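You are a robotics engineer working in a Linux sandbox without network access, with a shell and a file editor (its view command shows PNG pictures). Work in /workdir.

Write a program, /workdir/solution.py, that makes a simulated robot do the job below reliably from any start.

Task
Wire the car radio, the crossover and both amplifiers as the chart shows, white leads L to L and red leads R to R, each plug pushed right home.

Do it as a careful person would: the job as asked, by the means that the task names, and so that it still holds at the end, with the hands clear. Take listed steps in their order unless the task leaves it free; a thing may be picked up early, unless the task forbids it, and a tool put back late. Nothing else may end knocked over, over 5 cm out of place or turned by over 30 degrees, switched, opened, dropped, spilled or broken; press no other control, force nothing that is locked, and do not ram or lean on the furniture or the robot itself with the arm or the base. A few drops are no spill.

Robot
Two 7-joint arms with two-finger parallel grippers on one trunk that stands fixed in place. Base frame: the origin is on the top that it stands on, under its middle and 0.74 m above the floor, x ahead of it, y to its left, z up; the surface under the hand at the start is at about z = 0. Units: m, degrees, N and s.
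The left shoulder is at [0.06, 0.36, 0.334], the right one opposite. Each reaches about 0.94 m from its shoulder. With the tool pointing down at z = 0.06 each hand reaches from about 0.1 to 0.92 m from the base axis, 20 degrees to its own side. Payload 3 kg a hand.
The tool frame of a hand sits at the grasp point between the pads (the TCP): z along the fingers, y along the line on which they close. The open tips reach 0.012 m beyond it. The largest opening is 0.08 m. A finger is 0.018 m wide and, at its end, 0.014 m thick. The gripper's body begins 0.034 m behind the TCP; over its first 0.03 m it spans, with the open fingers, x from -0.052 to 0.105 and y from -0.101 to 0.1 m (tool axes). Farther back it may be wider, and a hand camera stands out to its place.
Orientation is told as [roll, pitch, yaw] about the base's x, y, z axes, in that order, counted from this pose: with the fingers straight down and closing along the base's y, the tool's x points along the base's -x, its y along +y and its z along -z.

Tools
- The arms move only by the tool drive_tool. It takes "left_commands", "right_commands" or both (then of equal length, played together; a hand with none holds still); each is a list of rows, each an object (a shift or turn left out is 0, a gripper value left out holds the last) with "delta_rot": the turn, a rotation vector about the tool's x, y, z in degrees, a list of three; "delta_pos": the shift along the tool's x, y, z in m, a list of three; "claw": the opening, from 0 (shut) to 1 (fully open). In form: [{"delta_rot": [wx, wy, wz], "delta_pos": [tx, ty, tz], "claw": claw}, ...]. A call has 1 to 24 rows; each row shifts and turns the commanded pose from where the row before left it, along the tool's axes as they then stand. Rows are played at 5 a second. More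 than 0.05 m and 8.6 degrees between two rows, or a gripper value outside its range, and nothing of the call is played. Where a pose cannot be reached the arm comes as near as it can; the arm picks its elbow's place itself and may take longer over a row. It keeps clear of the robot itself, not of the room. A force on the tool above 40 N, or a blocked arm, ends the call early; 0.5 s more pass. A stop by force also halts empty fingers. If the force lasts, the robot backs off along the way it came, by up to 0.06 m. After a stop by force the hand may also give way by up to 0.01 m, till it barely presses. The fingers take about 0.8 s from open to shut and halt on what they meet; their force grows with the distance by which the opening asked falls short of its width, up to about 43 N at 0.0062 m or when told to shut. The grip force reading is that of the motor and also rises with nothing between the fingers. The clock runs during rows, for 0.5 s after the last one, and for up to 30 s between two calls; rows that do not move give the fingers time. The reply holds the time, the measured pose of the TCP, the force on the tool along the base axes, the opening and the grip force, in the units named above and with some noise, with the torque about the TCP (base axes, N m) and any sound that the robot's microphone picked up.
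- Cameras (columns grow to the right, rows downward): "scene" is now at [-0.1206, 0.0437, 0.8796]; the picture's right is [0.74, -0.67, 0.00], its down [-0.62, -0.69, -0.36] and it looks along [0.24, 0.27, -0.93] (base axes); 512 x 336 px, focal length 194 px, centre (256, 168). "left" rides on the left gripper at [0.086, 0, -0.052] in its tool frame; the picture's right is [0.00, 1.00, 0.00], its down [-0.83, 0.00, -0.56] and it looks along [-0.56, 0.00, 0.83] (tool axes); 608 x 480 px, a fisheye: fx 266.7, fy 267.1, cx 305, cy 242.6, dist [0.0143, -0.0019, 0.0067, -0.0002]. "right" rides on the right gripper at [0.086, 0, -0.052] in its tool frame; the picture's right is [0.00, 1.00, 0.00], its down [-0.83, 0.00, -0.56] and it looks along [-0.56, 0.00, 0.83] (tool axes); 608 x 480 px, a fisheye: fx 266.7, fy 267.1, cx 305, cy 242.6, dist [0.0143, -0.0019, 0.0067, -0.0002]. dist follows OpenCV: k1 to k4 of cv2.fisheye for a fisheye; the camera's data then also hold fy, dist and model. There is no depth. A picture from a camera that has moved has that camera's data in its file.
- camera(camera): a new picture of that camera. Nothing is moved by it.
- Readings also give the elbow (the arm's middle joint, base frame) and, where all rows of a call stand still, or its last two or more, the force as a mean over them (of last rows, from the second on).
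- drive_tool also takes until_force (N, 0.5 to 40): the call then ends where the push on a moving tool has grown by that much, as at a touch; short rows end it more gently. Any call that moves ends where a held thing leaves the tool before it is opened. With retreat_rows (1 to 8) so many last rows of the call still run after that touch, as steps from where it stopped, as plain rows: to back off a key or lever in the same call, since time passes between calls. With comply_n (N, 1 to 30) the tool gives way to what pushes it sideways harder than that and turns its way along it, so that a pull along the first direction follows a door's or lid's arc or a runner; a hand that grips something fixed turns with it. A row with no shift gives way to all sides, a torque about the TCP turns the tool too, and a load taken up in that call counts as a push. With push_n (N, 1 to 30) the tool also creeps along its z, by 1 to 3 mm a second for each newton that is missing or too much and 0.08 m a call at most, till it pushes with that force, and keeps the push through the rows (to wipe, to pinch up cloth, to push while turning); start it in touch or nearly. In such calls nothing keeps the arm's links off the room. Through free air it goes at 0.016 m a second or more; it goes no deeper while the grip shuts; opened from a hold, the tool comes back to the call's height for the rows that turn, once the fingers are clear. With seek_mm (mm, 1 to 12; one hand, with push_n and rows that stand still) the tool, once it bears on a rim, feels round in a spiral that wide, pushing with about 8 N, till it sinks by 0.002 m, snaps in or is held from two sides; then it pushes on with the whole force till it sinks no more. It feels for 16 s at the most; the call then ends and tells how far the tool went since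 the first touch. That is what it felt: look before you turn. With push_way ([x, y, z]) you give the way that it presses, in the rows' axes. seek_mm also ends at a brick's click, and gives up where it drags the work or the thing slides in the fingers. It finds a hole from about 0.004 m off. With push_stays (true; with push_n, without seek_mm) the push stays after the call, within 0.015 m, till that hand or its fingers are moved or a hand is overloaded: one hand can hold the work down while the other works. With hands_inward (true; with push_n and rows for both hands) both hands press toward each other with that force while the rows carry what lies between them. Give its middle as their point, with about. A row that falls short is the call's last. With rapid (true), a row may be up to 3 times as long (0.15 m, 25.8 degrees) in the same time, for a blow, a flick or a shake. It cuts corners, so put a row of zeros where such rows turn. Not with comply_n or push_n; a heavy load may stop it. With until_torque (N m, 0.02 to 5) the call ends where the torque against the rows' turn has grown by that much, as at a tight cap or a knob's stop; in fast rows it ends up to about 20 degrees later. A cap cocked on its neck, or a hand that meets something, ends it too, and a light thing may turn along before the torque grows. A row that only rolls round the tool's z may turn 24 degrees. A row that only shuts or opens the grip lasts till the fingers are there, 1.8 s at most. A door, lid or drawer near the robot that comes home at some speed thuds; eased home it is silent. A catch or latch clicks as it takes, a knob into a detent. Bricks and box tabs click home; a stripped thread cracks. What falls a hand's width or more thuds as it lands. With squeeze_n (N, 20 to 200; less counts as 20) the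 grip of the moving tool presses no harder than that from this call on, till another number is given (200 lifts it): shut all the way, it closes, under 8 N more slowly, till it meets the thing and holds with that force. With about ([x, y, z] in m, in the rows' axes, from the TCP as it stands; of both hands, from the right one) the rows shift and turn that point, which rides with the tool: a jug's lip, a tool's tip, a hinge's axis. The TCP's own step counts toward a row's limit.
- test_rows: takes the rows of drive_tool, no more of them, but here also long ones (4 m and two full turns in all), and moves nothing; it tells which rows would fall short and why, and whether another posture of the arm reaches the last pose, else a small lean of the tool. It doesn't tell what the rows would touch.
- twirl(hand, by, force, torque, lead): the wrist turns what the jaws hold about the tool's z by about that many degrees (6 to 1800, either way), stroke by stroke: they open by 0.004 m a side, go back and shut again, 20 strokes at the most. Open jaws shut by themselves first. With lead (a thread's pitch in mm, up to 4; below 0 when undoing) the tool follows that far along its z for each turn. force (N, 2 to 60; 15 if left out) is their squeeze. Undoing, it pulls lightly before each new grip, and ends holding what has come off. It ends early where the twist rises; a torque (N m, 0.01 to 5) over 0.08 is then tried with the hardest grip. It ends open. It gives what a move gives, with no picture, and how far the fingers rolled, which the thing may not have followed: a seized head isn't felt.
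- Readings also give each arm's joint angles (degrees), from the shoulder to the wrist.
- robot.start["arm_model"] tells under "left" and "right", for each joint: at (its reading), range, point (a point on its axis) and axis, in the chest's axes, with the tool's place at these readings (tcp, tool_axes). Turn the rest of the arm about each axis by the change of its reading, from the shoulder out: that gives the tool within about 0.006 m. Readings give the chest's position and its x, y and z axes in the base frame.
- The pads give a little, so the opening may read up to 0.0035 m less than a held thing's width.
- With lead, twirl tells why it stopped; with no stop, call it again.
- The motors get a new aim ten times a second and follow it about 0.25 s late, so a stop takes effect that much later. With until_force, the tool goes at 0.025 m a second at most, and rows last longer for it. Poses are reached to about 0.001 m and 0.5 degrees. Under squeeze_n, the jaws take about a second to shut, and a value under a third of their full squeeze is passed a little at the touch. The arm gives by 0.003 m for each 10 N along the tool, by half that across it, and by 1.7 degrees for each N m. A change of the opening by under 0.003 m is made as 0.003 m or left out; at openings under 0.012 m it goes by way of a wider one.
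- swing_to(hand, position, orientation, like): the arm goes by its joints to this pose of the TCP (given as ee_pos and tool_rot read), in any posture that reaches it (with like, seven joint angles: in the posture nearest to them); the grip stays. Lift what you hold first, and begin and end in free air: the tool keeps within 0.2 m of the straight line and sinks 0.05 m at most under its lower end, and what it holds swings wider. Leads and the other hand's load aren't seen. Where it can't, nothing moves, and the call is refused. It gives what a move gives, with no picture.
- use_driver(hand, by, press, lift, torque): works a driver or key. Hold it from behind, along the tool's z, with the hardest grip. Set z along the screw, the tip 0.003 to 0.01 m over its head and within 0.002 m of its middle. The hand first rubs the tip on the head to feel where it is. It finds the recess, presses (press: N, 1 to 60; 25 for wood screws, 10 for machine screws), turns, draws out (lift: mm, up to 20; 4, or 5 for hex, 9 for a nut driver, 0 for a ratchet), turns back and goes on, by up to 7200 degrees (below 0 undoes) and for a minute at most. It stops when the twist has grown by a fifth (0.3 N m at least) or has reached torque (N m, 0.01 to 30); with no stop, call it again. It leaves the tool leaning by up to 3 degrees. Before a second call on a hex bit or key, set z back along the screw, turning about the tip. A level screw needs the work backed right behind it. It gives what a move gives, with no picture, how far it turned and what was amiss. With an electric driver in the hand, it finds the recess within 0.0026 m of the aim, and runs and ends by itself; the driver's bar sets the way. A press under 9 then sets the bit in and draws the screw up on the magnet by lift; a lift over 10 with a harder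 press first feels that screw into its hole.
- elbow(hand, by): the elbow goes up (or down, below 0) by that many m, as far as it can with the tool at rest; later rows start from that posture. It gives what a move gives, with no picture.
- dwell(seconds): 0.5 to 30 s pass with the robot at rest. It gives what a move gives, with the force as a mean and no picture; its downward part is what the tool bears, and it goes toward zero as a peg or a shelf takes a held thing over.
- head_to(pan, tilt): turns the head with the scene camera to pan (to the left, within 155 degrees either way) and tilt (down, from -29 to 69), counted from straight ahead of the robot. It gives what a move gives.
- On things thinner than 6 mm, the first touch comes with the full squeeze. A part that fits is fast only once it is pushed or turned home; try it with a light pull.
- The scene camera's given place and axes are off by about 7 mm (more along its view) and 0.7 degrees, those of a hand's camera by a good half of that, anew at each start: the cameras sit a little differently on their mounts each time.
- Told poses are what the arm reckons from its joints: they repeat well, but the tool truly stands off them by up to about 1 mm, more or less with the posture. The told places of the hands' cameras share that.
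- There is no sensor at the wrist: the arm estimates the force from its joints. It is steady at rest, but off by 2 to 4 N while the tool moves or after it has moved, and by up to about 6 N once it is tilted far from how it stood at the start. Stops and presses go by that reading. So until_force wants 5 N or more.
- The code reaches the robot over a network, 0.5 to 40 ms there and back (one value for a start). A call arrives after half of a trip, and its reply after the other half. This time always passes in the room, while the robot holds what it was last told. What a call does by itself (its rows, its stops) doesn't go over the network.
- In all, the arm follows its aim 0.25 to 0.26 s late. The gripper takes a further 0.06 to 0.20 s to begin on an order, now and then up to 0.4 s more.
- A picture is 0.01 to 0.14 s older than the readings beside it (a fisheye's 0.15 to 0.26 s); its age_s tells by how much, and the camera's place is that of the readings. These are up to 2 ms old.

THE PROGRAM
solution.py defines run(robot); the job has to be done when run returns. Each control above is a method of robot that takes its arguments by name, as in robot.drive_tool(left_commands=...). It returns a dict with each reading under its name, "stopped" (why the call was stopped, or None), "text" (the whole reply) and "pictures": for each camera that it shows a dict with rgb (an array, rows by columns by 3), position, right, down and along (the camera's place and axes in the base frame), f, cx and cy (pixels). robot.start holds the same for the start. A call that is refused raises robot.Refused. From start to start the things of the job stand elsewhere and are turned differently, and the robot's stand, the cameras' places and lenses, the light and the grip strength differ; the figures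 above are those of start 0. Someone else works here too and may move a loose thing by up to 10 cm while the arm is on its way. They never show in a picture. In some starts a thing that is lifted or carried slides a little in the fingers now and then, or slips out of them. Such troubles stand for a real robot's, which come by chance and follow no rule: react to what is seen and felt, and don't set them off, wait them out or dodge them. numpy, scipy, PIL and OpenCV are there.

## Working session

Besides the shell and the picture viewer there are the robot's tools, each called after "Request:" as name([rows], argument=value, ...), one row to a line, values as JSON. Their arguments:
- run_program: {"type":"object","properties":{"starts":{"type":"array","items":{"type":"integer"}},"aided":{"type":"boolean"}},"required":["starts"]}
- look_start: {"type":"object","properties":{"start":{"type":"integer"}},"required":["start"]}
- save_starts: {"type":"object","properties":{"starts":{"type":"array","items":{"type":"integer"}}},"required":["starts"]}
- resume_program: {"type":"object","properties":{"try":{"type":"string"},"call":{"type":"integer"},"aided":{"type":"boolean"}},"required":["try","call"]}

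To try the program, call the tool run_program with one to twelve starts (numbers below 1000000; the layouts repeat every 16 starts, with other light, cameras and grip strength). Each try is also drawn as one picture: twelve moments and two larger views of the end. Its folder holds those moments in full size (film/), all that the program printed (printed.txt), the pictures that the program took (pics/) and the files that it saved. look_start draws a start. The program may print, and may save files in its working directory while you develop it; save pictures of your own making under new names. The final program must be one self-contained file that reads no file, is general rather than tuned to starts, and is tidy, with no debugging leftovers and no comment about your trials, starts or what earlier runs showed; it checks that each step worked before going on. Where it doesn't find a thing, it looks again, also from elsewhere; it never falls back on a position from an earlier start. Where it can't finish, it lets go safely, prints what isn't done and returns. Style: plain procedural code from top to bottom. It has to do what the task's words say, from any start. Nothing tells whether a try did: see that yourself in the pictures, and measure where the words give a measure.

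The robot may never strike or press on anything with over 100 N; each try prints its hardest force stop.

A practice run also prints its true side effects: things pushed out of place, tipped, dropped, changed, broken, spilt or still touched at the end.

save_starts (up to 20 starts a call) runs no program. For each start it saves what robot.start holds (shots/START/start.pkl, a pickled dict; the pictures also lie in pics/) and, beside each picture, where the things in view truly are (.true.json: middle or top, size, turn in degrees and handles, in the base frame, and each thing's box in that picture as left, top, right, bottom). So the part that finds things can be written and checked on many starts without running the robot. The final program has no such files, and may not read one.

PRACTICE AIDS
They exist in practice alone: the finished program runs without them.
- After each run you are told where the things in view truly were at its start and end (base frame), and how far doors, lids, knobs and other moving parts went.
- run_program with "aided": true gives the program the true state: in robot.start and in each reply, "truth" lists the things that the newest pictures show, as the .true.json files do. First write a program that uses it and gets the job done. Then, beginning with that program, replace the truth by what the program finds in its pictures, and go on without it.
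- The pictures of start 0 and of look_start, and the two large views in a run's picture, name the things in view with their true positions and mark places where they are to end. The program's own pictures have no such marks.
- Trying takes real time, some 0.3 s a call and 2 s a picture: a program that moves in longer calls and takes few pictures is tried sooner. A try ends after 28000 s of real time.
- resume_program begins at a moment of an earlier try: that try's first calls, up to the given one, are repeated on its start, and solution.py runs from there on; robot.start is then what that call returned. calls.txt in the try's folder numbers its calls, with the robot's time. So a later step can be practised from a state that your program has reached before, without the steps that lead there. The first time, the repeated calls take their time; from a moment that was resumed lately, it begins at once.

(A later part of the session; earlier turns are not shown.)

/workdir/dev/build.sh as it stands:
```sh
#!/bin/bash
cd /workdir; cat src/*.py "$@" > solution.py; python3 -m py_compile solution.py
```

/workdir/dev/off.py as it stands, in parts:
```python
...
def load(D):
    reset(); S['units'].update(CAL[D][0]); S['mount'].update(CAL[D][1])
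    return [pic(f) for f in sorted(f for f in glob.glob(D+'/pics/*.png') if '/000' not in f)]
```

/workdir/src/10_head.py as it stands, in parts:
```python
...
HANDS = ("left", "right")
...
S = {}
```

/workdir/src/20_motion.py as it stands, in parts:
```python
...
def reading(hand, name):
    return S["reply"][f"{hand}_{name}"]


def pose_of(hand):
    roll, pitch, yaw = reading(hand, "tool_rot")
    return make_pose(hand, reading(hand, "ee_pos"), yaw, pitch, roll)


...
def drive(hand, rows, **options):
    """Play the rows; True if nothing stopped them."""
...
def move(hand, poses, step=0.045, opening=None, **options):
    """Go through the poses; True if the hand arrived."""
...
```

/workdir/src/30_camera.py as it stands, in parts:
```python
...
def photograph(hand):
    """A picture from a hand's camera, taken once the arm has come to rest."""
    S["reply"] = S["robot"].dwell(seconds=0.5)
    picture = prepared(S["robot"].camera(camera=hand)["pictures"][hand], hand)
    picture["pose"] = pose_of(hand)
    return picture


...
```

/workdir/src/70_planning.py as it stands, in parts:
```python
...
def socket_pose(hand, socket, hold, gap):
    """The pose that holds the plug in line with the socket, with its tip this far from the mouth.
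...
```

View /workdir/tmp/a.png

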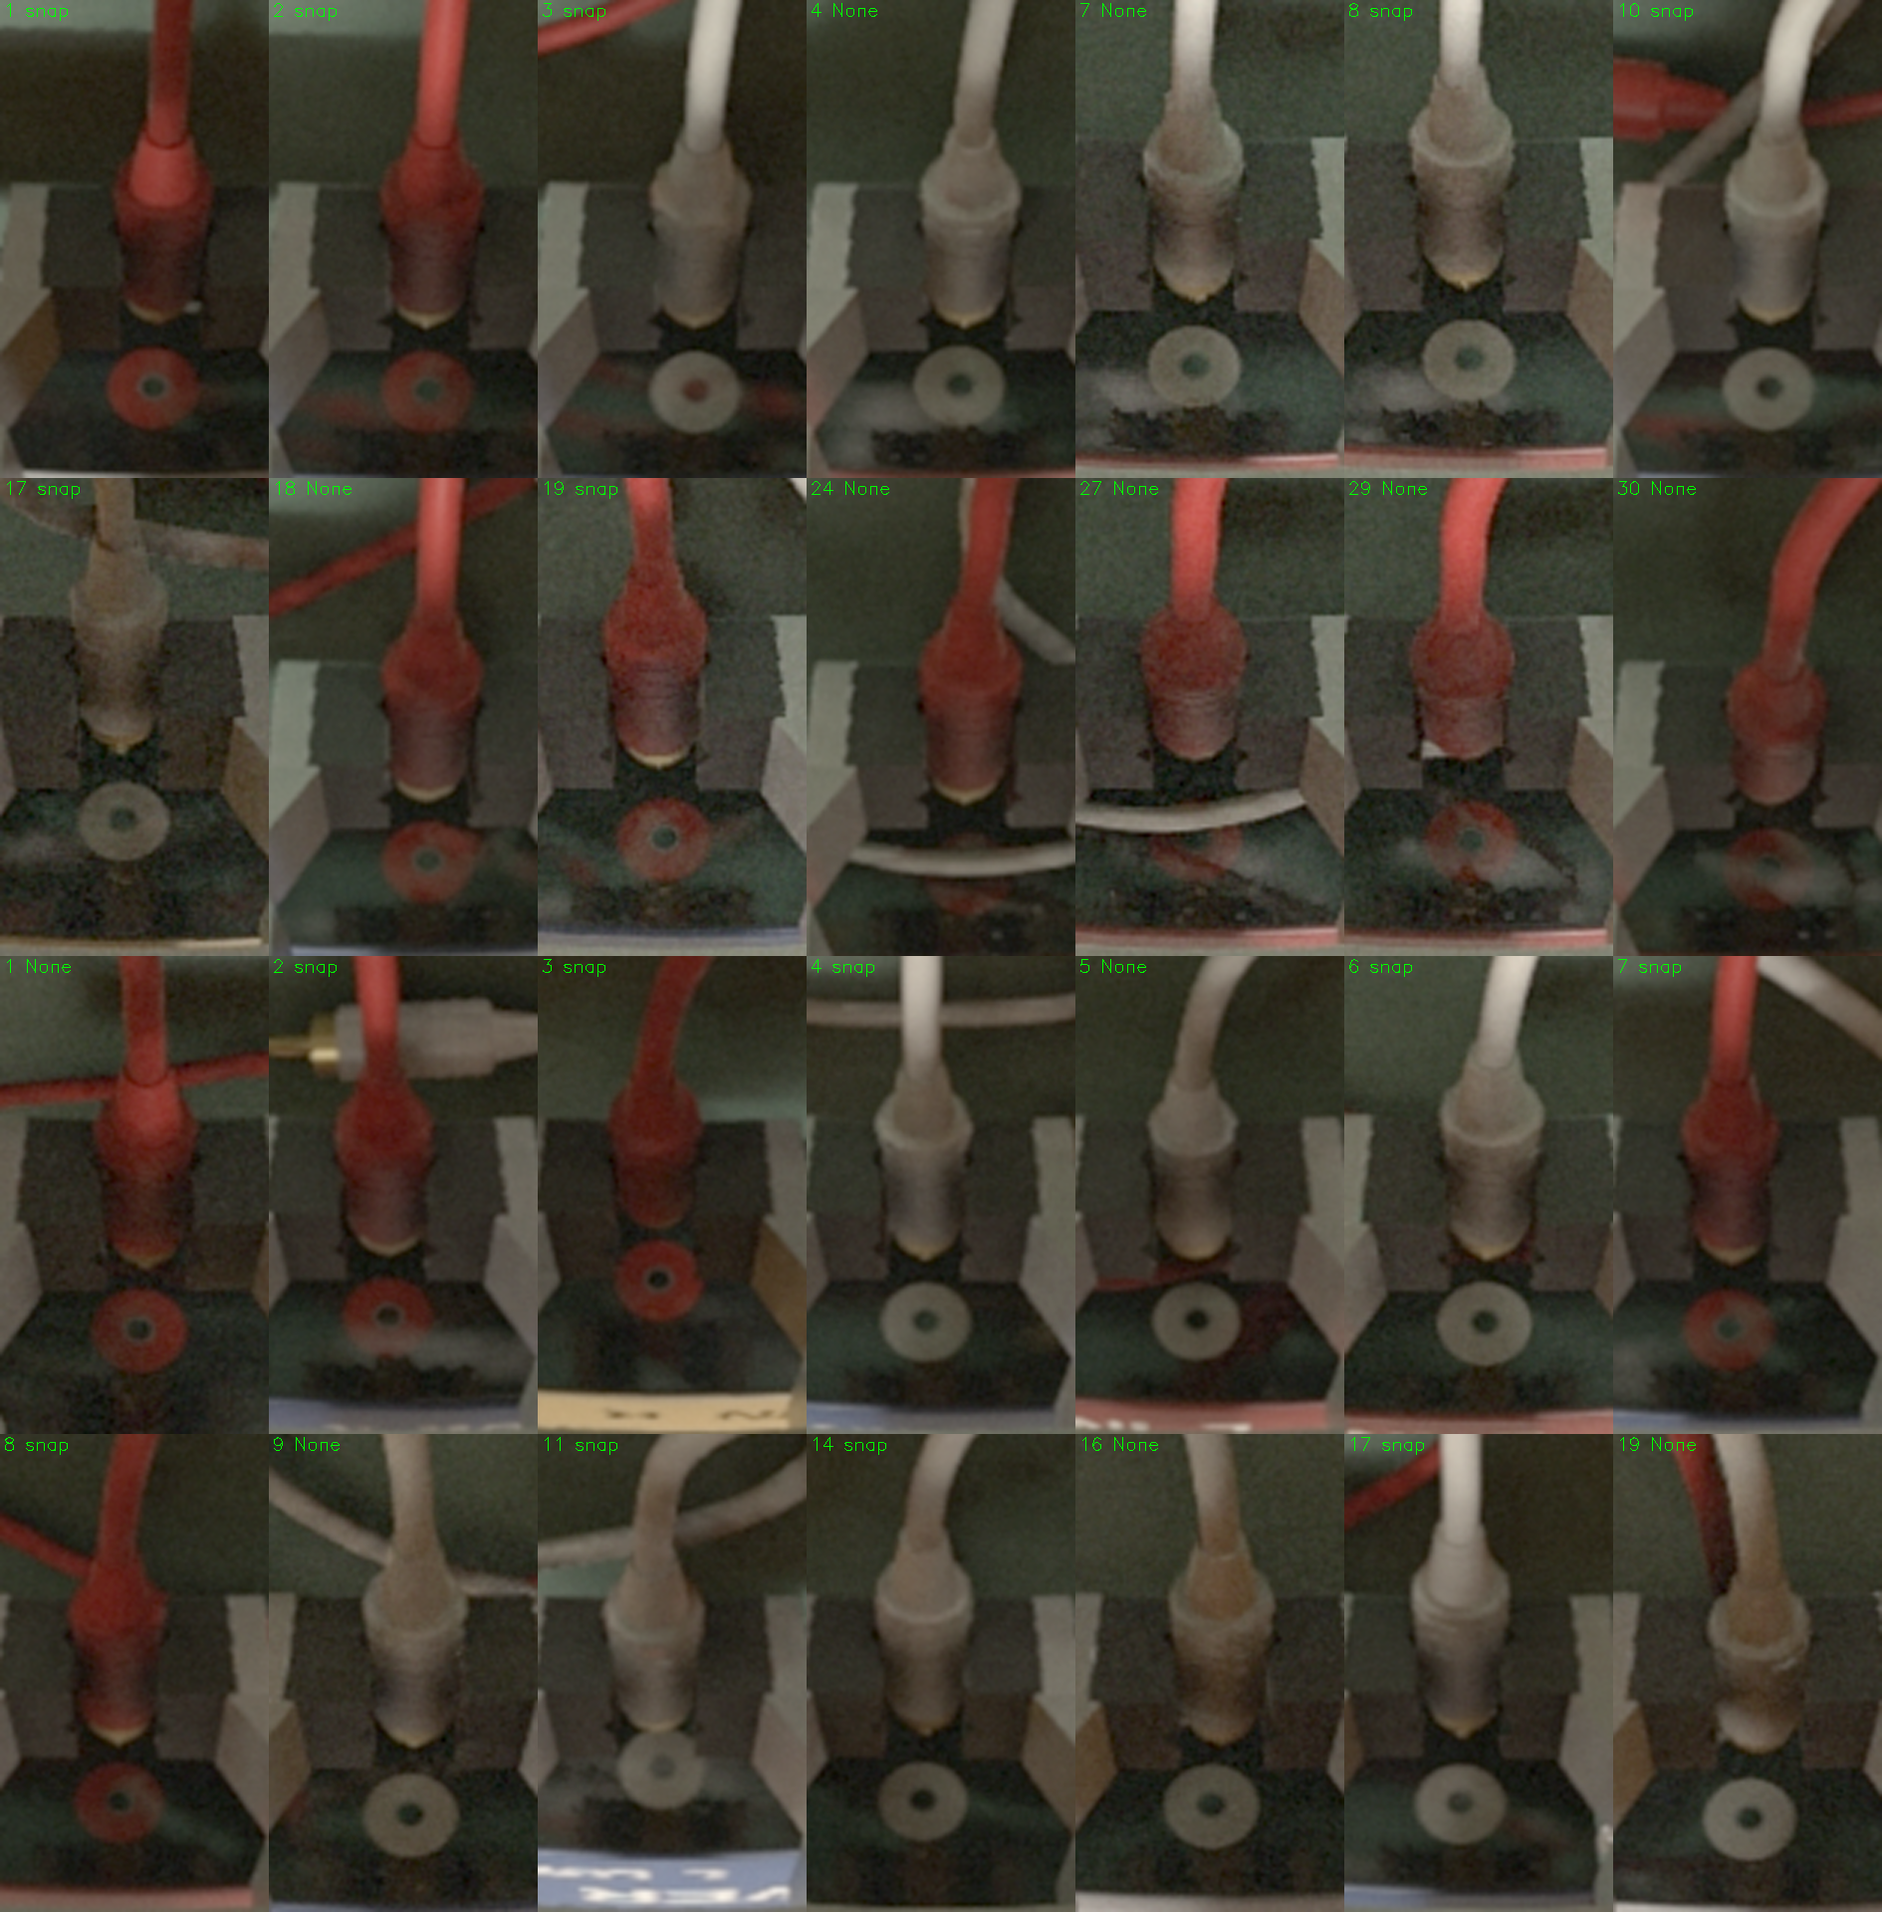

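```bash
cd /workdir && grep -n -B1 -A1 camera runs/014_start3/calls.txt | sed -n 40,62p; python3 - <<'E'
import pickle
N=pickle.load(open('/workdir/runs/014_start3/notes.pkl','rb'))
print(N[0][1:],N[0][0]['pose'])
E
ls runs/014_start3/pics | head -40 | grep png | tr '\n' ' '
```

```text
44-44 52.9 s drive_tool
--
47-47 56.5 s dwell
48:48 56.5 s camera
49-49 60.2 s drive_tool
50-50 61.3 s dwell
51:51 61.3 s camera
52-52 62.4 s drive_tool
--
62-62 80.4 s dwell
63:63 80.5 s camera
64-64 82.8 s drive_tool
--
66-66 86.5 s dwell
67:67 86.5 s camera
68-68 87.9 s drive_tool
69-69 88.9 s dwell
70:70 88.9 s camera
71-71 93.2 s drive_tool
--
75-75 99.4 s dwell
76:76 99.5 s camera
77-77 100.6 s drive_tool
(array([0.00017112, 0.00752663, 0.1       ]), ('bass', 'red'), {'radio': array([ 0.39865378,  0.31480695, -0.20552523]), 'crossover': array([0.39912611, 0.07495398, 0.07531136]), 'treble': array([ 0.39925586, -0.14509945,  0.12846378]), 'bass': array([ 0.39910412, -0.33529161,  0.31696478])}, 1) [ 0.3516 -0.3535  0.0376 -0.2     0.2     0.6   ]
000_left.png 000_right.png 000_scene.png 004_left.png 007_right.png 011_right.png 015_right.png 018_right.png 024_left.png 028_left.png 031_left.png 038_left.png 043_left.png 046_right.png 051_right.png 057_right.png 061_right.png 076_right.png 081_right.png 084_left.png 
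```

```bash
cd /workdir && sed -n 38,56p runs/014_start3/calls.txt | tr '\n' ';' && cat > dev/e5.py <<'E'
def run(robot):
    units={'bass': np.array([ 0.39910412, -0.33529161,  0.31696478]),'crossover':np.array([0.39912611, 0.07495398, 0.07531136])}
    S.update(robot=robot,reply=robot.start,mount={c:np.zeros(6) for c in HANDS},units=units,plugged=[])
    h='right'; sock=('bass','red'); hold=np.array([0.00017112, 0.00752663, 0.1])
    for dy,dz in ((0,0),(0.001,0),(0,-0.001),(-0.0015,0),(0,0.0015),(0.0025,0),(0,-0.0025)):
        off=np.array([0,dy,dz,0,0,0])
        move(h,[socket_pose(h,sock,hold,0.010)+off],step=0.01)
        for k in range(2): move(h,[socket_pose(h,sock,hold,0.002)+off],step=0.004)
        S['reply']=robot.dwell(seconds=0.5); f0=np.array(reading(h,'force')); touch=socket_pose(h,sock,hold,0.0)
        out=['at %s'%((pose_of(h)-touch)[:3]*1000).round(1)]; snapped=False; n=0
        for k in range(11):
            drive(h,[{'delta_pos':[-0.0015,0,0]},{},{}]); n+=1
            f=np.array(reading(h,'force'))-f0
            out.append('%.1f:%.0f%s'%((pose_of(h)-touch)[0]*1000,-f[0],'*' if S['reply'].get('heard') else ''))
            snapped|=bool(S['reply'].get('heard'))
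            if -f[0]>16 or (snapped and -f[0]>9): break
        out.append('%s |'%((pose_of(h)-touch)[:3]*1000).round(1))
        for k in range(n):
            drive(h,[{'delta_pos':[0.0015,0,0]},{},{}])
            f=np.array(reading(h,'force'))-f0
            out.append('%.1f:%.0f%s'%((pose_of(h)-touch)[0]*1000,-f[0],str(S['reply'].get('heard') or '')))
        print(dy,dz,*out)
        move(h,[socket_pose(h,sock,hold,0.022)],step=0.01); photograph(h)
E
dev/build.sh dev/debug.py dev/e5.py
```

```text
38 45.0 s dwell;39 45.0 s camera;40 47.2 s test_rows;41 50.7 s drive_tool;42 51.7 s dwell;43 51.8 s camera;44 52.9 s drive_tool;45 54.3 s drive_tool;46 55.4 s drive_tool;47 56.5 s dwell;48 56.5 s camera;49 60.2 s drive_tool;50 61.3 s dwell;51 61.3 s camera;52 62.4 s drive_tool;53 63.2 s drive_tool;54 66.8 s drive_tool;55 67.9 s drive_tool;56 70.4 s drive_tool;
```

Request:
resume_program(try="014_start3", call=51)

```text
start 3: the program ran to its end; ended at 258 s after 185 calls; force stops 0; side effects: au red lead a is still touched; picture: runs/015_start3/film.png
truly, at the start (base frame, m): white audio lead middle [0.255, 0.327, 0.003]; red audio lead middle [0.356, 0.265, 0.003]; red plug middle [0.333, 0.139, 0.006], turned -175.0 degrees; red plug middle [0.378, 0.133, 0.006], turned -12.0 degrees; white audio lead middle [0.322, 0.104, 0.003]; white plug middle [0.309, -0.027, 0.006], turned -9.0 degrees; white plug middle [0.352, -0.024, 0.006], turned -6.0 degrees; red audio lead middle [0.226, 0.133, 0.003]; white audio lead middle [0.281, -0.383, 0.003]; red audio lead middle [0.347, -0.314, 0.003]; red plug middle [0.325, -0.185, 0.006], turned -171.0 degrees; red plug middle [0.369, -0.186, 0.006], turned -22.0 degrees
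truly, at the end (base frame, m): white audio lead middle [0.255, 0.327, 0.003]; red audio lead middle [0.356, 0.265, 0.003]; red plug middle [0.333, 0.139, 0.006], turned -175.0 degrees; red plug middle [0.378, 0.133, 0.006], turned -12.0 degrees; white audio lead middle [0.322, 0.104, 0.003]; white plug middle [0.309, -0.027, 0.006], turned -9.0 degrees; white plug middle [0.352, -0.024, 0.006], turned -6.0 degrees; red audio lead middle [0.226, 0.133, 0.003]; white audio lead middle [0.281, -0.383, 0.003]; white plug middle [0.235, -0.26, 0.006], turned -37.0 degrees; red audio lead middle [0.318, -0.4, 0.008]; red plug middle [0.354, -0.354, 0.032], turned -68.0 degrees; red plug middle [0.358, -0.255, 0.006], turned -31.0 degrees
0 0 at [-1.8 -0.1 -0.2] -0.6:-0 0.1:-1 0.3:6 2.3:5 2.8:8 4.2:8 5.0:10 5.6:12 9.2:6* 9.6:8 9.7:11 [ 9.7 -0.6  0.2] | 9.7:9 9.6:6 9.6:1 9.6:-1 9.5:-6 8.6:-7 6.2:-8 1.9:1pop 0.4:1 -0.8:-1 -2.3:-0
0.001 0 at [-1.5  1.  -0.3] -0.7:-0 0.4:3 0.5:5 2.7:5 3.2:7 3.4:10 5.0:10 5.8:12 9.5:7* 9.7:8 9.8:13 [ 9.8 -0.4 -0.2] | 9.8:11 9.8:6 9.7:3 9.7:-2 9.7:-4 8.8:-8 7.4:-8 6.0:-8 0.9:-0pop 0.2:-1 -1.9:-1
0 -0.001 at [-2.3 -0.3 -0.9] -0.5:-1 0.9:1 1.9:2 2.8:3 3.3:7 4.7:8 5.2:10 5.8:12 9.7:6* 9.7:8 9.8:13 [ 9.8 -0.5 -0.2] | 9.8:10 9.8:6 9.7:3 9.7:-4 9.6:-6 8.4:-8 6.8:-8 1.9:0pop 1.4:-1 -0.1:-2 -1.2:-3
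-0.0015 0 at [-2.1 -0.8  0.7] -0.6:-0 0.6:2 1.6:4 2.8:5 3.3:8 4.6:9 5.1:11 5.7:14 9.8:7* 9.8:10 [ 9.8 -0.9 -0.1] | 9.8:7 9.8:1 9.7:-2 9.4:-6 7.8:-7 6.8:-7 1.9:2pop 0.4:1 -0.5:-1 -1.5:-2
0 0.0015 at [-1.9 -0.4  1.2] -0.8:0 0.6:1 1.6:2 2.8:2 3.4:5 4.6:7 5.1:9 5.8:11 8.9:7* 9.9:8 9.9:13 [ 9.9 -0.5  0.5] | 9.9:8 9.9:5 9.9:-0 9.9:-3 9.5:-8 8.2:-8 7.4:-8 2.1:1pop 0.7:-0 -0.1:-2 -2.0:-2
0.0025 0 at [-2.4  2.1 -0.4] -0.9:-0 0.7:1 0.8:3 0.8:6 0.8:9 0.8:14 0.8:17 [ 0.8  2.3 -0.2] | 0.8:14 0.8:12 0.8:6 0.8:4 1.0:-1 -0.9:-2 -1.8:-1
0 -0.0025 at [-1.7  0.1 -2.1] -0.5:-0 1.2:1 1.1:6 0.9:8 0.9:11 0.9:16 1.0:21 [ 1.   0.6 -3.3] | 0.9:15 0.9:12 0.9:7 0.9:5 0.8:0 0.1:-0 -1.9:0
```

```bash
cd /workdir && ls && ls src dev runs && wc -l src/*.py && cat src/10_head.py src/20_motion.py src/30_camera.py
```

```text
__pycache__
dev
pics
runs
shots
solution.py
src
start0
tmp
dev:
base.py
build.sh
cal1.py
coarse.py
debug.py
e1.py
e2.py
e3.py
e4.py
e5.py
geo.py
mont.py
off.py
rounds.py
t2.py
t3.py
t4.py
t5.py
t6.py
t7.py
t8.py
t9.py
t_cal.py
z1.py
z2.py

runs:
002_start1
003_start2
004_start2
005_start2
006_start2
007_start2
008_start2
009_start0
009_start11
010_start1
010_start12
010_start13
010_start14
010_start3
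010_start4
010_start7
010_start9
011_start0
012_start1
013_start1
014_start11
014_start3
015_start3

src:
10_head.py
20_motion.py
30_camera.py
40_units.py
50_leads.py
60_looking.py
70_planning.py
80_acting.py
   55 src/10_head.py
  102 src/20_motion.py
   50 src/30_camera.py
  121 src/40_units.py
  233 src/50_leads.py
   94 src/60_looking.py
  234 src/70_planning.py
  154 src/80_acting.py
 1043 total
"""Wire the car radio, the crossover and both amplifiers with the six audio leads.

The hand cameras are calibrated on the sockets. Then, again and again, the table is
surveyed, the leads are traced, and one plug is carried to its socket and pushed home.
A plug that cannot be taken where it lies is first drawn into the open.

Poses are [x, y, z, roll, pitch, yaw] and spots on the table are [x, y, yaw],
in the base frame, in metres and degrees. A socket is (pair, colour).
"""
import itertools

import cv2
import numpy as np
from scipy.optimize import least_squares, minimize
from scipy.spatial.transform import Rotation

HANDS = ("left", "right")
COLOURS = ("white", "red")

# The chart: which pair of sockets is joined to which. White is L, red is R.
CHART = (("low", "bass"), ("high", "treble"), ("radio", "in"))

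# The units: depth, width and height, and the middle of each socket pair along the front.
UNITS = {
    "radio": {"size": (0.150, 0.172, 0.050), "pairs": {"radio": 0.0}},
    "crossover": {"size": (0.100, 0.246, 0.050), "pairs": {"in": 0.082, "high": 0.0, "low": -0.082}},
    "treble": {"size": (0.130, 0.136, 0.050), "pairs": {"treble": 0.0}},
    "bass": {"size": (0.160, 0.190, 0.056), "pairs": {"bass": 0.0}},
}
SOCKET_SIDE = {"white": 0.018, "red": -0.018}
SOCKET_HEIGHT = 0.032

# The leads. A plug's place is the middle of its body.
PLUG_RADIUS = 0.006
CORD_RADIUS = 0.002
BODY_TO_TIP = 0.025
BODY_TO_MOUTH = 0.016
CORD_LENGTH = 0.435
CORD_STEP = 0.005
LOST_CORD = 70.0

# The robot.
SHOULDER = {"left": np.array([0.06, 0.36]), "right": np.array([0.06, -0.36])}
SHOULDER_HEIGHT = 0.334
HEAD_POST = np.array([-0.01, 0.0])
SIDE = {"left": 1, "right": -1}
OTHER = {"left": "right", "right": "left"}
FINGERS_DOWN = np.diag([-1.0, 1.0, -1.0])
OPENING = {"plug": 0.022, "cord": 0.016}
HELD_WIDTH = {"plug": (0.009, 0.0125), "cord": (0.002, 0.0055)}
CARRY_HEIGHT = 0.056
HOVER_HEIGHT = 0.090

# What the program knows so far; filled in by run().
S = {}

# ---------------------------------------------------------------- moving

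def wrap(angle):
    return (angle + 180.0) % 360.0 - 180.0


def unit_vector(yaw):
    return np.stack([np.cos(np.radians(yaw)), np.sin(np.radians(yaw))], axis=-1)


def heading_of(vector):
    return np.degrees(np.arctan2(vector[..., 1], vector[..., 0]))


def axes_of(pose):
    return Rotation.from_euler("xyz", pose[..., 3:], degrees=True).as_matrix() @ FINGERS_DOWN


def wrist_middle(hand, place):
    """The yaw at which the last joint stands in the middle of its range."""
    return heading_of(place[..., :2] - SHOULDER[hand]) - 45.0 * SIDE[hand]


def make_pose(hand, place, yaw=0.0, pitch=0.0, roll=0.0):
    """A pose whose yaw is counted the way round that the wrist can turn."""
    middle = wrist_middle(hand, np.asarray(place))
    return np.array([*place, roll, pitch, middle + wrap(yaw - middle)], float)


def reading(hand, name):
    return S["reply"][f"{hand}_{name}"]


def pose_of(hand):
    roll, pitch, yaw = reading(hand, "tool_rot")
    return make_pose(hand, reading(hand, "ee_pos"), yaw, pitch, roll)


def raised(pose, height):
    return np.array([pose[0], pose[1], height, *pose[3:]])


def in_the_open(hand, pose):
    """The nearest pose at which the hand can turn freely, away from the arms' bases, the head's post and the fronts."""
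    place = pose[:2].copy()
    if pose[2] < 0.07:
        place[0] = min(place[0], front_line() - 0.047)
    for centre, radius in ((HEAD_POST, 0.19), (SHOULDER[OTHER[hand]], 0.20), (SHOULDER[hand], 0.293)):
        offset = place - centre
        place = centre + offset * max(1.0, radius / np.linalg.norm(offset))
    return np.array([*place, *pose[2:]])


def route(hand, start, goal):
    """Poses that lead from one pose to another through the open."""
    first, last = in_the_open(hand, start), in_the_open(hand, goal)
    count = int(np.linalg.norm(last[:2] - first[:2]) / 0.11) + 1
    return [in_the_open(hand, first + (last - first) * k / count) for k in range(count + 1)] + [goal]


def rows_through(hand, poses, step, turn):
    """Rows that lead from where the hand stands through these poses."""
    rows, last = [], pose_of(hand)
    for goal in poses:
        change = goal - last
        count = int(np.ceil(max(np.linalg.norm(change[:3]) / step, np.abs(change[3:]).sum() / turn) - 1e-4))
        for k in range(count):
            before, after = axes_of(last + change * k / count), axes_of(last + change * (k + 1) / count)
            rows.append({"delta_pos": (before.T @ change[:3] / count).tolist(),
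                         "delta_rot": Rotation.from_matrix(before.T @ after).as_rotvec(degrees=True).tolist()})
        last = goal
    return rows or [{}]


def drive(hand, rows, **options):
    """Play the rows; True if nothing stopped them."""
    for first in range(0, len(rows), 24):
        S["reply"] = S["robot"].drive_tool(**{f"{hand}_commands": rows[first:first + 24]}, **options)
        if S["reply"]["stopped"]:
            return False
    return True


def move(hand, poses, step=0.045, opening=None, **options):
    """Go through the poses; True if the hand arrived."""
    rows = rows_through(hand, poses, step, 8.3)
    if opening is not None:
        rows[0]["claw"] = opening / 0.08
    unstopped = drive(hand, rows, **options)
    miss = pose_of(hand) - poses[-1]
    return unstopped and np.linalg.norm(miss[:3]) < 0.008 and np.abs(wrap(miss[3:])).max() < 3.0


def in_reach(hand, poses):
    """Ask the robot whether it can go through the poses from where it stands."""
    rows = rows_through(hand, poses, 0.25, 90.0)[:24]
    try:
        return "fall short" not in S["robot"].test_rows(**{f"{hand}_commands": rows})["text"]
    except S["robot"].Refused:
        return False


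# ---------------------------------------------------------------- pictures

def remounted(picture, error):
    """The picture with its camera shifted and turned (in its own axes) by the mount's error."""
    axes = picture["told_axes"]
    return dict(picture, position=picture["told_position"] + axes @ error[:3],
                axes=axes @ Rotation.from_rotvec(error[3:]).as_matrix())


def prepared(raw, camera):
    picture = {"rgb": np.asarray(raw["rgb"])[..., :3], "camera": camera,
               "told_position": np.asarray(raw["position"], float),
               "told_axes": np.stack([raw["right"], raw["down"], raw["along"]], axis=1),
               "focal": np.array([raw["f"], raw.get("fy", raw["f"])]),
               "centre": np.array([raw["cx"], raw["cy"]]),
               "dist": np.asarray(raw["dist"]) if raw.get("model") == "fisheye" else None}
    return remounted(picture, S["mount"][camera])


def photograph(hand):
    """A picture from a hand's camera, taken once the arm has come to rest."""
    S["reply"] = S["robot"].dwell(seconds=0.5)
    picture = prepared(S["robot"].camera(camera=hand)["pictures"][hand], hand)
    picture["pose"] = pose_of(hand)
    return picture


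def project(picture, points):
    local = (np.asarray(points) - picture["position"]) @ picture["axes"]
    if picture["dist"] is None:
        return picture["centre"] + picture["focal"] * local[..., :2] / np.maximum(local[..., 2:], 1e-6)
    radius = np.hypot(local[..., 0], local[..., 1]) + 1e-12
    angle = np.arctan2(radius, local[..., 2])
    bent = angle * np.polyval([*picture["dist"][::-1], 1.0], angle ** 2)
    return picture["centre"] + picture["focal"] * local[..., :2] * (bent / radius)[..., None]


def sample(picture, points, image=None):
    """The picture's colours at a grid of points in the room."""
    pixels = project(picture, points).astype(np.float32)
    image = picture["rgb"] if image is None else image
    return cv2.remap(image, pixels[..., 0], pixels[..., 1], cv2.INTER_CUBIC).astype(np.float32)


def level_grid(corner, shape, pitch, height):
    """Points of a level plane; rows run along x and columns along y."""
    rows, columns = np.indices(shape)
    return np.stack([corner[0] + rows * pitch, corner[1] + columns * pitch, np.full(shape, height)], axis=-1)
```

```bash
cd /workdir && cat src/40_units.py src/50_leads.py
```

```text
# ---------------------------------------------------------------- the units and their sockets

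def top_colour(unit, rgb):
    """Where the picture has the colour of this unit's top."""
    red, green, blue = np.moveaxis(cv2.GaussianBlur(rgb, (0, 0), 1.0) + 4.0, -1, 0)
    if unit == "crossover":
        return (blue > 1.2 * red) & (blue > 1.05 * green)
    if unit == "treble":
        return (red > 1.6 * green) & (blue > 0.65 * green)
    if unit == "bass":
        return (red > 1.02 * green) & (red < 1.6 * green) & (green > 1.3 * blue)
    return (red > 0.97 * green) & (red < 1.35 * green) & (blue > 0.75 * green) & (blue < 1.15 * green) & (green > 20)


def find_top(unit, pictures, corner, extent):
    """The middle of the unit's front edge, sought in a level window, or None."""
    depth, width, height = UNITS[unit]["size"]
    pitch = 0.002
    grid = level_grid(corner, (int(extent[0] / pitch), int(extent[1] / pitch)), pitch, height)
    inner = (int(width / pitch) | 1, int(depth / pitch) | 1)
    outer = (inner[0] + 12, inner[1] + 12)
    best, place = 0.25, None
    for picture in pictures:
        mask = top_colour(unit, sample(picture, grid)).astype(np.float32)
        on, around = (cv2.boxFilter(mask, -1, size, normalize=False, borderType=cv2.BORDER_CONSTANT)
                      for size in (inner, outer))
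        score = on / np.prod(inner) - 0.5 * (around - on) / (np.prod(outer) - np.prod(inner))
        slant = np.abs(grid[..., 1] - picture["position"][1]) / picture["position"][2]
        _, value, _, (column, row) = cv2.minMaxLoc(score / (1.0 + 0.5 * slant ** 2))
        if value > best:
            best, place = value, np.array([grid[row, column, 0] - depth / 2, grid[row, column, 1], 0.0])
    return place


def socket_place(socket, units=None):
    """The mouth of a socket, given as (pair, colour), and the yaw of a plug that stands in it."""
    pair, colour = socket
    unit = next(name for name in UNITS if pair in UNITS[name]["pairs"])
    x, y, yaw = (units or S["units"])[unit]
    side = (UNITS[unit]["pairs"][pair] + SOCKET_SIDE[colour]) * unit_vector(yaw + 90.0)
    return np.array([x + side[0], y + side[1], SOCKET_HEIGHT]), yaw


def ring_match(picture, place, yaw, colour, sideways, upward):
    """How well a ring matches round this place on a front: scores, and the points they belong to."""
    pitch, half = 0.0004, 30
    ups, sides = (np.arange(-half - int(reach / pitch), half + int(reach / pitch) + 1) * pitch
                  for reach in (upward, sideways))
    points = place + sides[None, :, None] * [*unit_vector(yaw + 90.0), 0.0] + ups[:, None, None] * [0.0, 0.0, 1.0]
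    rgb = sample(picture, points)
    strength = rgb[..., 0] - rgb[..., 1] if colour == "red" else rgb.min(axis=-1)
    radius = np.hypot(*np.mgrid[-half:half + 1, -half:half + 1]) * pitch
    ring = cv2.GaussianBlur(((radius < 0.008) & (radius > 0.0025)).astype(np.float32), (0, 0), 1.3)
    return cv2.matchTemplate(strength, ring, cv2.TM_CCOEFF_NORMED), points[half:-half, half:-half]


def find_ring(picture, place, yaw, colour, search):
    """The middle of the socket's ring close to this place, or None."""
    match, points = ring_match(picture, place, yaw, colour, search, search)
    _, value, _, (column, row) = cv2.minMaxLoc(match)
    if value < 0.78 or not (0 < row < match.shape[0] - 1 and 0 < column < match.shape[1] - 1):
        return None
    up, side = ((line[0] - line[2]) / (2 * (line[0] - 2 * line[1] + line[2]) - 1e-9)
                for line in (match[row - 1:row + 2, column], match[row, column - 1:column + 2]))
    return points[row, column] + up * (points[1, 0] - points[0, 0]) + side * (points[0, 1] - points[0, 0])


def front_shift(picture, sockets, search):
    """The level shift that lays a unit's sockets best onto the rings in the picture."""
    best, shift = -1.0, None
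    for ahead in np.arange(-search, search + 0.001, 0.003):
        total = 0.0
        for socket in sockets:
            place, yaw = socket_place(socket)
            match, points = ring_match(picture, place + [ahead, 0, 0], yaw, socket[1], search, 0.0013)
            total = total + match.max(axis=0)
        if total.max() > best:
            best, shift = total.max(), points[len(points) // 2, total.argmax()] - place
    return shift


def ring_sightings(pictures, search):
    """Every ring that the pictures show from close by, with its pixel."""
    sightings = []
    for picture, unit in itertools.product(pictures, UNITS):
        picture = remounted(picture, S["mount"][picture["camera"]])
        sockets = [socket for socket in itertools.product(UNITS[unit]["pairs"], COLOURS)
                   if np.linalg.norm(socket_place((socket[0], "red"))[0] - picture["position"]) < 0.28]
        shift = front_shift(picture, sockets, search) if sockets and search else 0.0
        for socket in sockets:
            place, yaw = socket_place(socket)
            ring = find_ring(picture, place + shift, yaw, socket[1], 0.005)
            if ring is not None:
                sightings.append((picture, socket, project(picture, ring)))
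    return sightings


def adjust(sightings):
    """Fit the units' places and the hand cameras' mounts to the sighted rings."""
    rough = np.concatenate([S["units"][unit] for unit in UNITS])
    spread = np.array([0.02, 0.02, 1.5] * len(UNITS) + [0.004, 0.004, 0.006, 0.007, 0.007, 0.007] * 2)
    expected = np.concatenate([rough * np.tile([1, 1, 0], len(UNITS)), np.zeros(12)])

    def unpack(values):
        return dict(zip(UNITS, values[:-12].reshape(-1, 3))), dict(zip(HANDS, values[-12:].reshape(2, 6)))

    def misses(values):
        units, mounts = unpack(values)
        seen = [project(remounted(picture, mounts[picture["camera"]]), socket_place(socket, units)[0]) - pixel
                for picture, socket, pixel in sightings]
        return np.concatenate([*seen, 0.4 * (values - expected) / spread])

    first = np.concatenate([rough, *(S["mount"][hand] for hand in HANDS)])
    fit = least_squares(misses, first, loss="soft_l1", f_scale=0.6, x_scale=spread, max_nfev=30)
    units, mounts = unpack(fit.x)
    S["units"].update(units)
    S["mount"].update(mounts)
    errors = np.linalg.norm(fit.fun[:2 * len(sightings)].reshape(-1, 2), axis=1)
    return [sighting for sighting, error in zip(sightings, errors) if error < 1.5]



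# ---------------------------------------------------------------- finding the leads

def ramp(values, low, high):
    return np.clip((values - low) / (high - low), 0.0, 1.0)


def front_line():
    return min(unit[0] for unit in S["units"].values())


def table_view(picture, corner, extent):
    """A map of the table, a millimetre to the pixel, of what looks white, red or golden against it."""
    rows = int(1000 * min(extent[0], front_line() + 0.012 - corner[0]))
    grid = level_grid(corner, (rows, int(1000 * extent[1])), 0.001, PLUG_RADIUS)
    rgb = np.clip(sample(picture, grid), 0, 255)
    bare = np.minimum(np.arange(rows), int(1000 * (front_line() - 0.005 - corner[0])))
    table = cv2.medianBlur(rgb[bare].astype(np.uint8), 45)
    red, green, blue = np.moveaxis(np.log((cv2.GaussianBlur(rgb, (0, 0), 0.7) + 5.0) / (table + 5.0)), -1, 0)
    seen = rgb.max(axis=-1) > 4
    sight = picture["position"][:2] - grid[..., :2]
    for shoulder in SHOULDER.values():
        towards = shoulder - grid[..., :2]
        share = np.clip((towards * sight).sum(-1) / ((sight ** 2).sum(-1) + 1e-9), 0.0, 1.0)
        seen &= np.linalg.norm(towards - share[..., None] * sight, axis=-1) > 0.085
    seen &= (grid[..., 0] < front_line()) | (table.max(axis=-1) > 25)
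    maps = {"red": ramp(red - green, 0.28, 0.6),
            "white": ramp(green + 0.6 * np.minimum(red - green, 0.2), 0.16, 0.52) * ramp(green - blue, 0.2, 0.05),
            "gold": ramp(green - blue, 0.08, 0.28) * ramp(red, 0.05, 0.3)}
    view = {name: (values * seen).astype(np.float32) for name, values in maps.items()}
    view["clutter"] = np.minimum(view["red"] + view["white"] + view["gold"], 1.0)
    view.update(hidden=(~seen).astype(np.float32), corner=np.asarray(corner), picture=picture)
    return view


def look_up(view, layer, points):
    """The values of one of the view's maps at these points of the table."""
    cells = ((points - view["corner"]) * 1000.0).astype(np.float32)
    flat = cells.reshape(-1, cells.shape[-2], 2)
    values = [cv2.remap(view[layer], part[..., 1], part[..., 0], cv2.INTER_LINEAR)
              for part in np.split(flat, range(30000, len(flat), 30000))]
    return np.concatenate(values).reshape(cells.shape[:-1])


def patch(spots, ahead, aside):
    """For each spot [x, y, yaw] the points that lie so many millimetres ahead of it and beside it."""
    ahead, aside = (0.001 * values.ravel() for values in np.meshgrid(ahead, aside))
    forward = unit_vector(spots[:, 2])[:, None]
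    return spots[:, None, :2] + forward * ahead[:, None] + forward[..., ::-1] * [-1, 1] * aside[:, None]


def plug_score(view, colour, spots):
    """How much each spot looks like the middle of a plug's body: about 1 for a plain one."""
    def mean(layer, ahead, aside):
        return look_up(view, layer, patch(spots, ahead, aside)).mean(axis=1)

    along = (-10.5, -7, -3.5, 0, 3.5, 7, 10.5)
    return (mean(colour, along, (-4.5, -2, 2, 4.5)) - 0.5 * mean(colour, along, (-8.5, 8.5))
            - 0.5 * mean(colour, (14, 17, 21, 25), (-4.5, -2, 2, 4.5)) - 0.3 * mean(colour, (-15, -18), (-6, 6))
            + 0.3 * mean(colour, (-15, -19, -23), (-1, 1)) + 0.6 * mean("gold", (13.5, 15.5, 18, 21), (-2.5, 0, 2.5))
            - 0.3)


def find_plugs(view):
    """The plugs that lie in the view, each with its colour, its spot [x, y, yaw] and its score."""
    plugs = []
    for colour in COLOURS:
        thick = np.argwhere(cv2.GaussianBlur(view[colour], (0, 0), 3.5)[::2, ::2] > 0.62) * 0.002 + view["corner"]
        spots = np.column_stack([np.repeat(thick, 30, axis=0), np.tile(np.arange(0.0, 360.0, 12.0), len(thick))])
        scores = plug_score(view, colour, spots) if len(spots) else np.zeros(0)
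        while len(scores) and scores.max() > 0.35:
            spot = spots[scores.argmax()]
            for size in (1.0, 0.4):
                near = spot + size * np.array(list(itertools.product(range(-2, 3), repeat=3))) * [0.0007, 0.0007, 3.0]
                fine = plug_score(view, colour, near)
                spot = near[fine.argmax()]
            plugs.append({"colour": colour, "spot": spot, "score": float(fine.max())})
            scores[same_plug(spots, spot)] = 0.0
    return plugs


def same_plug(spots, spot, width=0.009):
    """Whether the spots lie on the plug at this spot."""
    offset, forward = spots[..., :2] - spot[:2], unit_vector(spot[2])
    return (np.abs(offset @ forward) < 0.022) & (np.abs(offset @ [-forward[1], forward[0]]) < width)


def loose_plugs(views, colour):
    """The plugs of this colour that are not in a socket, the plainest first."""
    found = []
    for view in views:
        for plug in view["plugs"]:
            distance = abs(plug["spot"][1] - view["picture"]["position"][1])
            if plug["colour"] == colour and distance < 0.40 and not stands_in_socket(view, plug["spot"]):
                elsewhere = max([plug_score(other, colour, plug["spot"][None])[0] for other in views if other is not view])
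                found.append(dict(plug, view=view, rank=plug["score"] + 0.3 * max(elsewhere, 0.0) - 0.9 * distance))
    plugs = []
    for plug in sorted(found, key=lambda plug: -plug["rank"]):
        if plug["rank"] > 0.5 and not any(same_plug(plug["spot"], other["spot"], 0.009 if other["view"] is plug["view"] else 0.016)
                                          for other in plugs):
            plugs.append(plug)
    return plugs[:6 - sum(socket[1] == colour for socket in S["plugged"])]


def as_seen(view, point):
    """Where a point above the table shows in the view's map."""
    camera = view["picture"]["position"]
    return (camera + (point - camera) * (camera[2] - PLUG_RADIUS) / (camera[2] - point[2]))[:2]


def standing_spot(view, socket):
    """The spot at which the view shows a plug that stands in this socket."""
    place, yaw = socket_place(socket)
    return np.array([*as_seen(view, place - BODY_TO_MOUTH * np.array([*unit_vector(yaw), 0.0])), yaw])


def stands_in_socket(view, spot):
    return any(same_plug(spot, standing_spot(view, socket), 0.008) and abs(wrap(spot[2])) % 155 < 25
               for socket in S["plugged"])


def follow_cord(view, colour, start):
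    """Beam search along a cord: for every step the likeliest ends [x, y, yaw], their costs and their parents."""
    turns = np.array([0.0, 3, -3, 7, -7, 12, -12, 19, -19])
    ends, costs, bends, steps = start[None], np.zeros(1), np.zeros(1), []
    for _ in range(int(1.15 * CORD_LENGTH / CORD_STEP)):
        yaws = ends[:, 2:] + turns
        places = ends[:, None, :2] + CORD_STEP * unit_vector(yaws)
        totals = (costs[:, None] + 2.0 + look_up(view, "off " + colour, places) + 0.12 * (turns / 15) ** 2
                  + 0.25 * ((turns - bends[:, None]) / 10) ** 2).ravel()
        grown = np.column_stack([places.reshape(-1, 2), yaws.ravel()])
        order = np.argsort(totals)[:1200]
        cells = np.floor(grown[order] / [0.003, 0.002, 9.0]) @ [1e6, 1e3, 1.0]
        kept = order[np.sort(np.unique(cells, return_index=True)[1])[:300]]
        ends, costs, bends = grown[kept], totals[kept], turns[kept % len(turns)]
        steps.append((ends, costs, kept // len(turns)))
    return steps


def cord_path(steps, last, index):
    path = []
    for ends, _, parents in steps[last::-1]:
        path.append(ends[index])
        index = parents[index]
    return np.array(path[::-1])


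def cord_start(view, plug):
    """Where the cord leaves a plug, and its heading there."""
    spot = standing_spot(view, plug["socket"]) if "socket" in plug else plug["spot"]
    return np.array([*(spot[:2] - 0.018 * unit_vector(spot[2])), spot[2] + 180.0])


def cord_links(views, plugs):
    """For pairs of these plugs the likeliest cord between them, as (cost, path from the first to the second)."""
    links = {}
    for (first, plug), view in itertools.product(enumerate(plugs), views):
        start = cord_start(view, plug)
        if abs(start[1] - view["picture"]["position"][1]) > 0.45:
            continue
        steps = follow_cord(view, plug["colour"], start)
        sure = [step for step, (_, costs, _) in enumerate(steps[:int(CORD_LENGTH / CORD_STEP)]) if costs[0] < 6 + 0.3 * step]
        if sure and sure[-1] >= len(plug.get("cord", ())):
            plug["cord"] = cord_path(steps, sure[-1], 0)
        for second, other in enumerate(plugs):
            goal = cord_start(view, other)
            for step in range(int(0.8 * CORD_LENGTH / CORD_STEP), len(steps) * (second != first)):
                ends, costs, _ = steps[step]
                totals = (costs + ((ends[:, :2] - goal[:2]) ** 2).sum(axis=1) / 0.004 ** 2
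                          + (wrap(ends[:, 2] - goal[2] + 180.0) / 20) ** 2
                          + (((step + 1) * CORD_STEP - CORD_LENGTH) / 0.012) ** 2)
                if totals.min() < links.get((first, second), (LOST_CORD,))[0]:
                    path = cord_path(steps, step, totals.argmin())
                    links[first, second] = totals.min(), path
                    links[second, first] = totals.min(), path[::-1] + [0.0, 0.0, 180.0]
    return links


def pairings(items):
    if not items:
        yield []
    for k in range(1, len(items)):
        for rest in pairings(items[1:k] + items[k + 1:]):
            yield [(items[0], items[k])] + rest


def mark_cords(views):
    """Give each view a map of what it costs a cord of either colour to run through a place."""
    for colour, other in itertools.permutations(COLOURS):
        anywhere = np.max([view[colour] for view in views], axis=0)
        for view in views:
            likely = np.max([view[colour], 0.55 * anywhere, 0.55 * view[other], 0.4 * view["hidden"]], axis=0)
            view["off " + colour] = 2.0 * ramp(cv2.GaussianBlur(likely, (0, 0), 1.0), 0.85, 0.0) ** 1.5 - 2.0


def trace_leads(views):
    """The leads, each as its two ends. An end is a loose plug, a plug in a socket, or None if it was not seen."""
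    leads = []
    for colour in COLOURS:
        ends = [{"colour": colour, "socket": socket} for socket in S["plugged"] if socket[1] == colour]
        ends += loose_plugs(views, colour)
        links = cord_links(views, ends)
        ends += [None] * (6 - len(ends))
        ranked = sorted((sum(links.get(pair, (LOST_CORD,))[0] + unlikeness(ends[pair[0]], ends[pair[1]])
                             for pair in pairs), pairs) for pairs in pairings(list(range(6))))
        for first, second in ranked[0][1]:
            for pair in ((first, second), (second, first)):
                if pair in links:
                    ends[pair[0]]["cord"] = links[pair][1]
            rival = min(cost for cost, pairs in ranked if (first, second) not in pairs)
            leads.append({"colour": colour, "ends": (ends[first], ends[second]), "margin": rival - ranked[0][0],
                          "cost": links.get((first, second), (LOST_CORD,))[0]})
    return leads


def partner_of(socket):
    return next((link[link[0] == socket[0]], socket[1]) for link in CHART if socket[0] in link)


def unlikeness(first, second):
    """What speaks against two ends being of one lead, apart from the cords."""
    cost = 0.0
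    for end, other in ((first, second), (second, first)):
        if end and "socket" in end:
            partner = partner_of(end["socket"])
            if (other or {}).get("socket") != (partner if partner in S["plugged"] else None):
                cost += 20.0
    if first and second and "spot" in first and "spot" in second:
        now = np.array([first["spot"][:2], second["spot"][:2]])
        if any(np.abs(now - before).max() < 0.008 or np.abs(now[::-1] - before).max() < 0.008 for before in S["pairs seen"]):
            cost -= 20.0
    return cost
```

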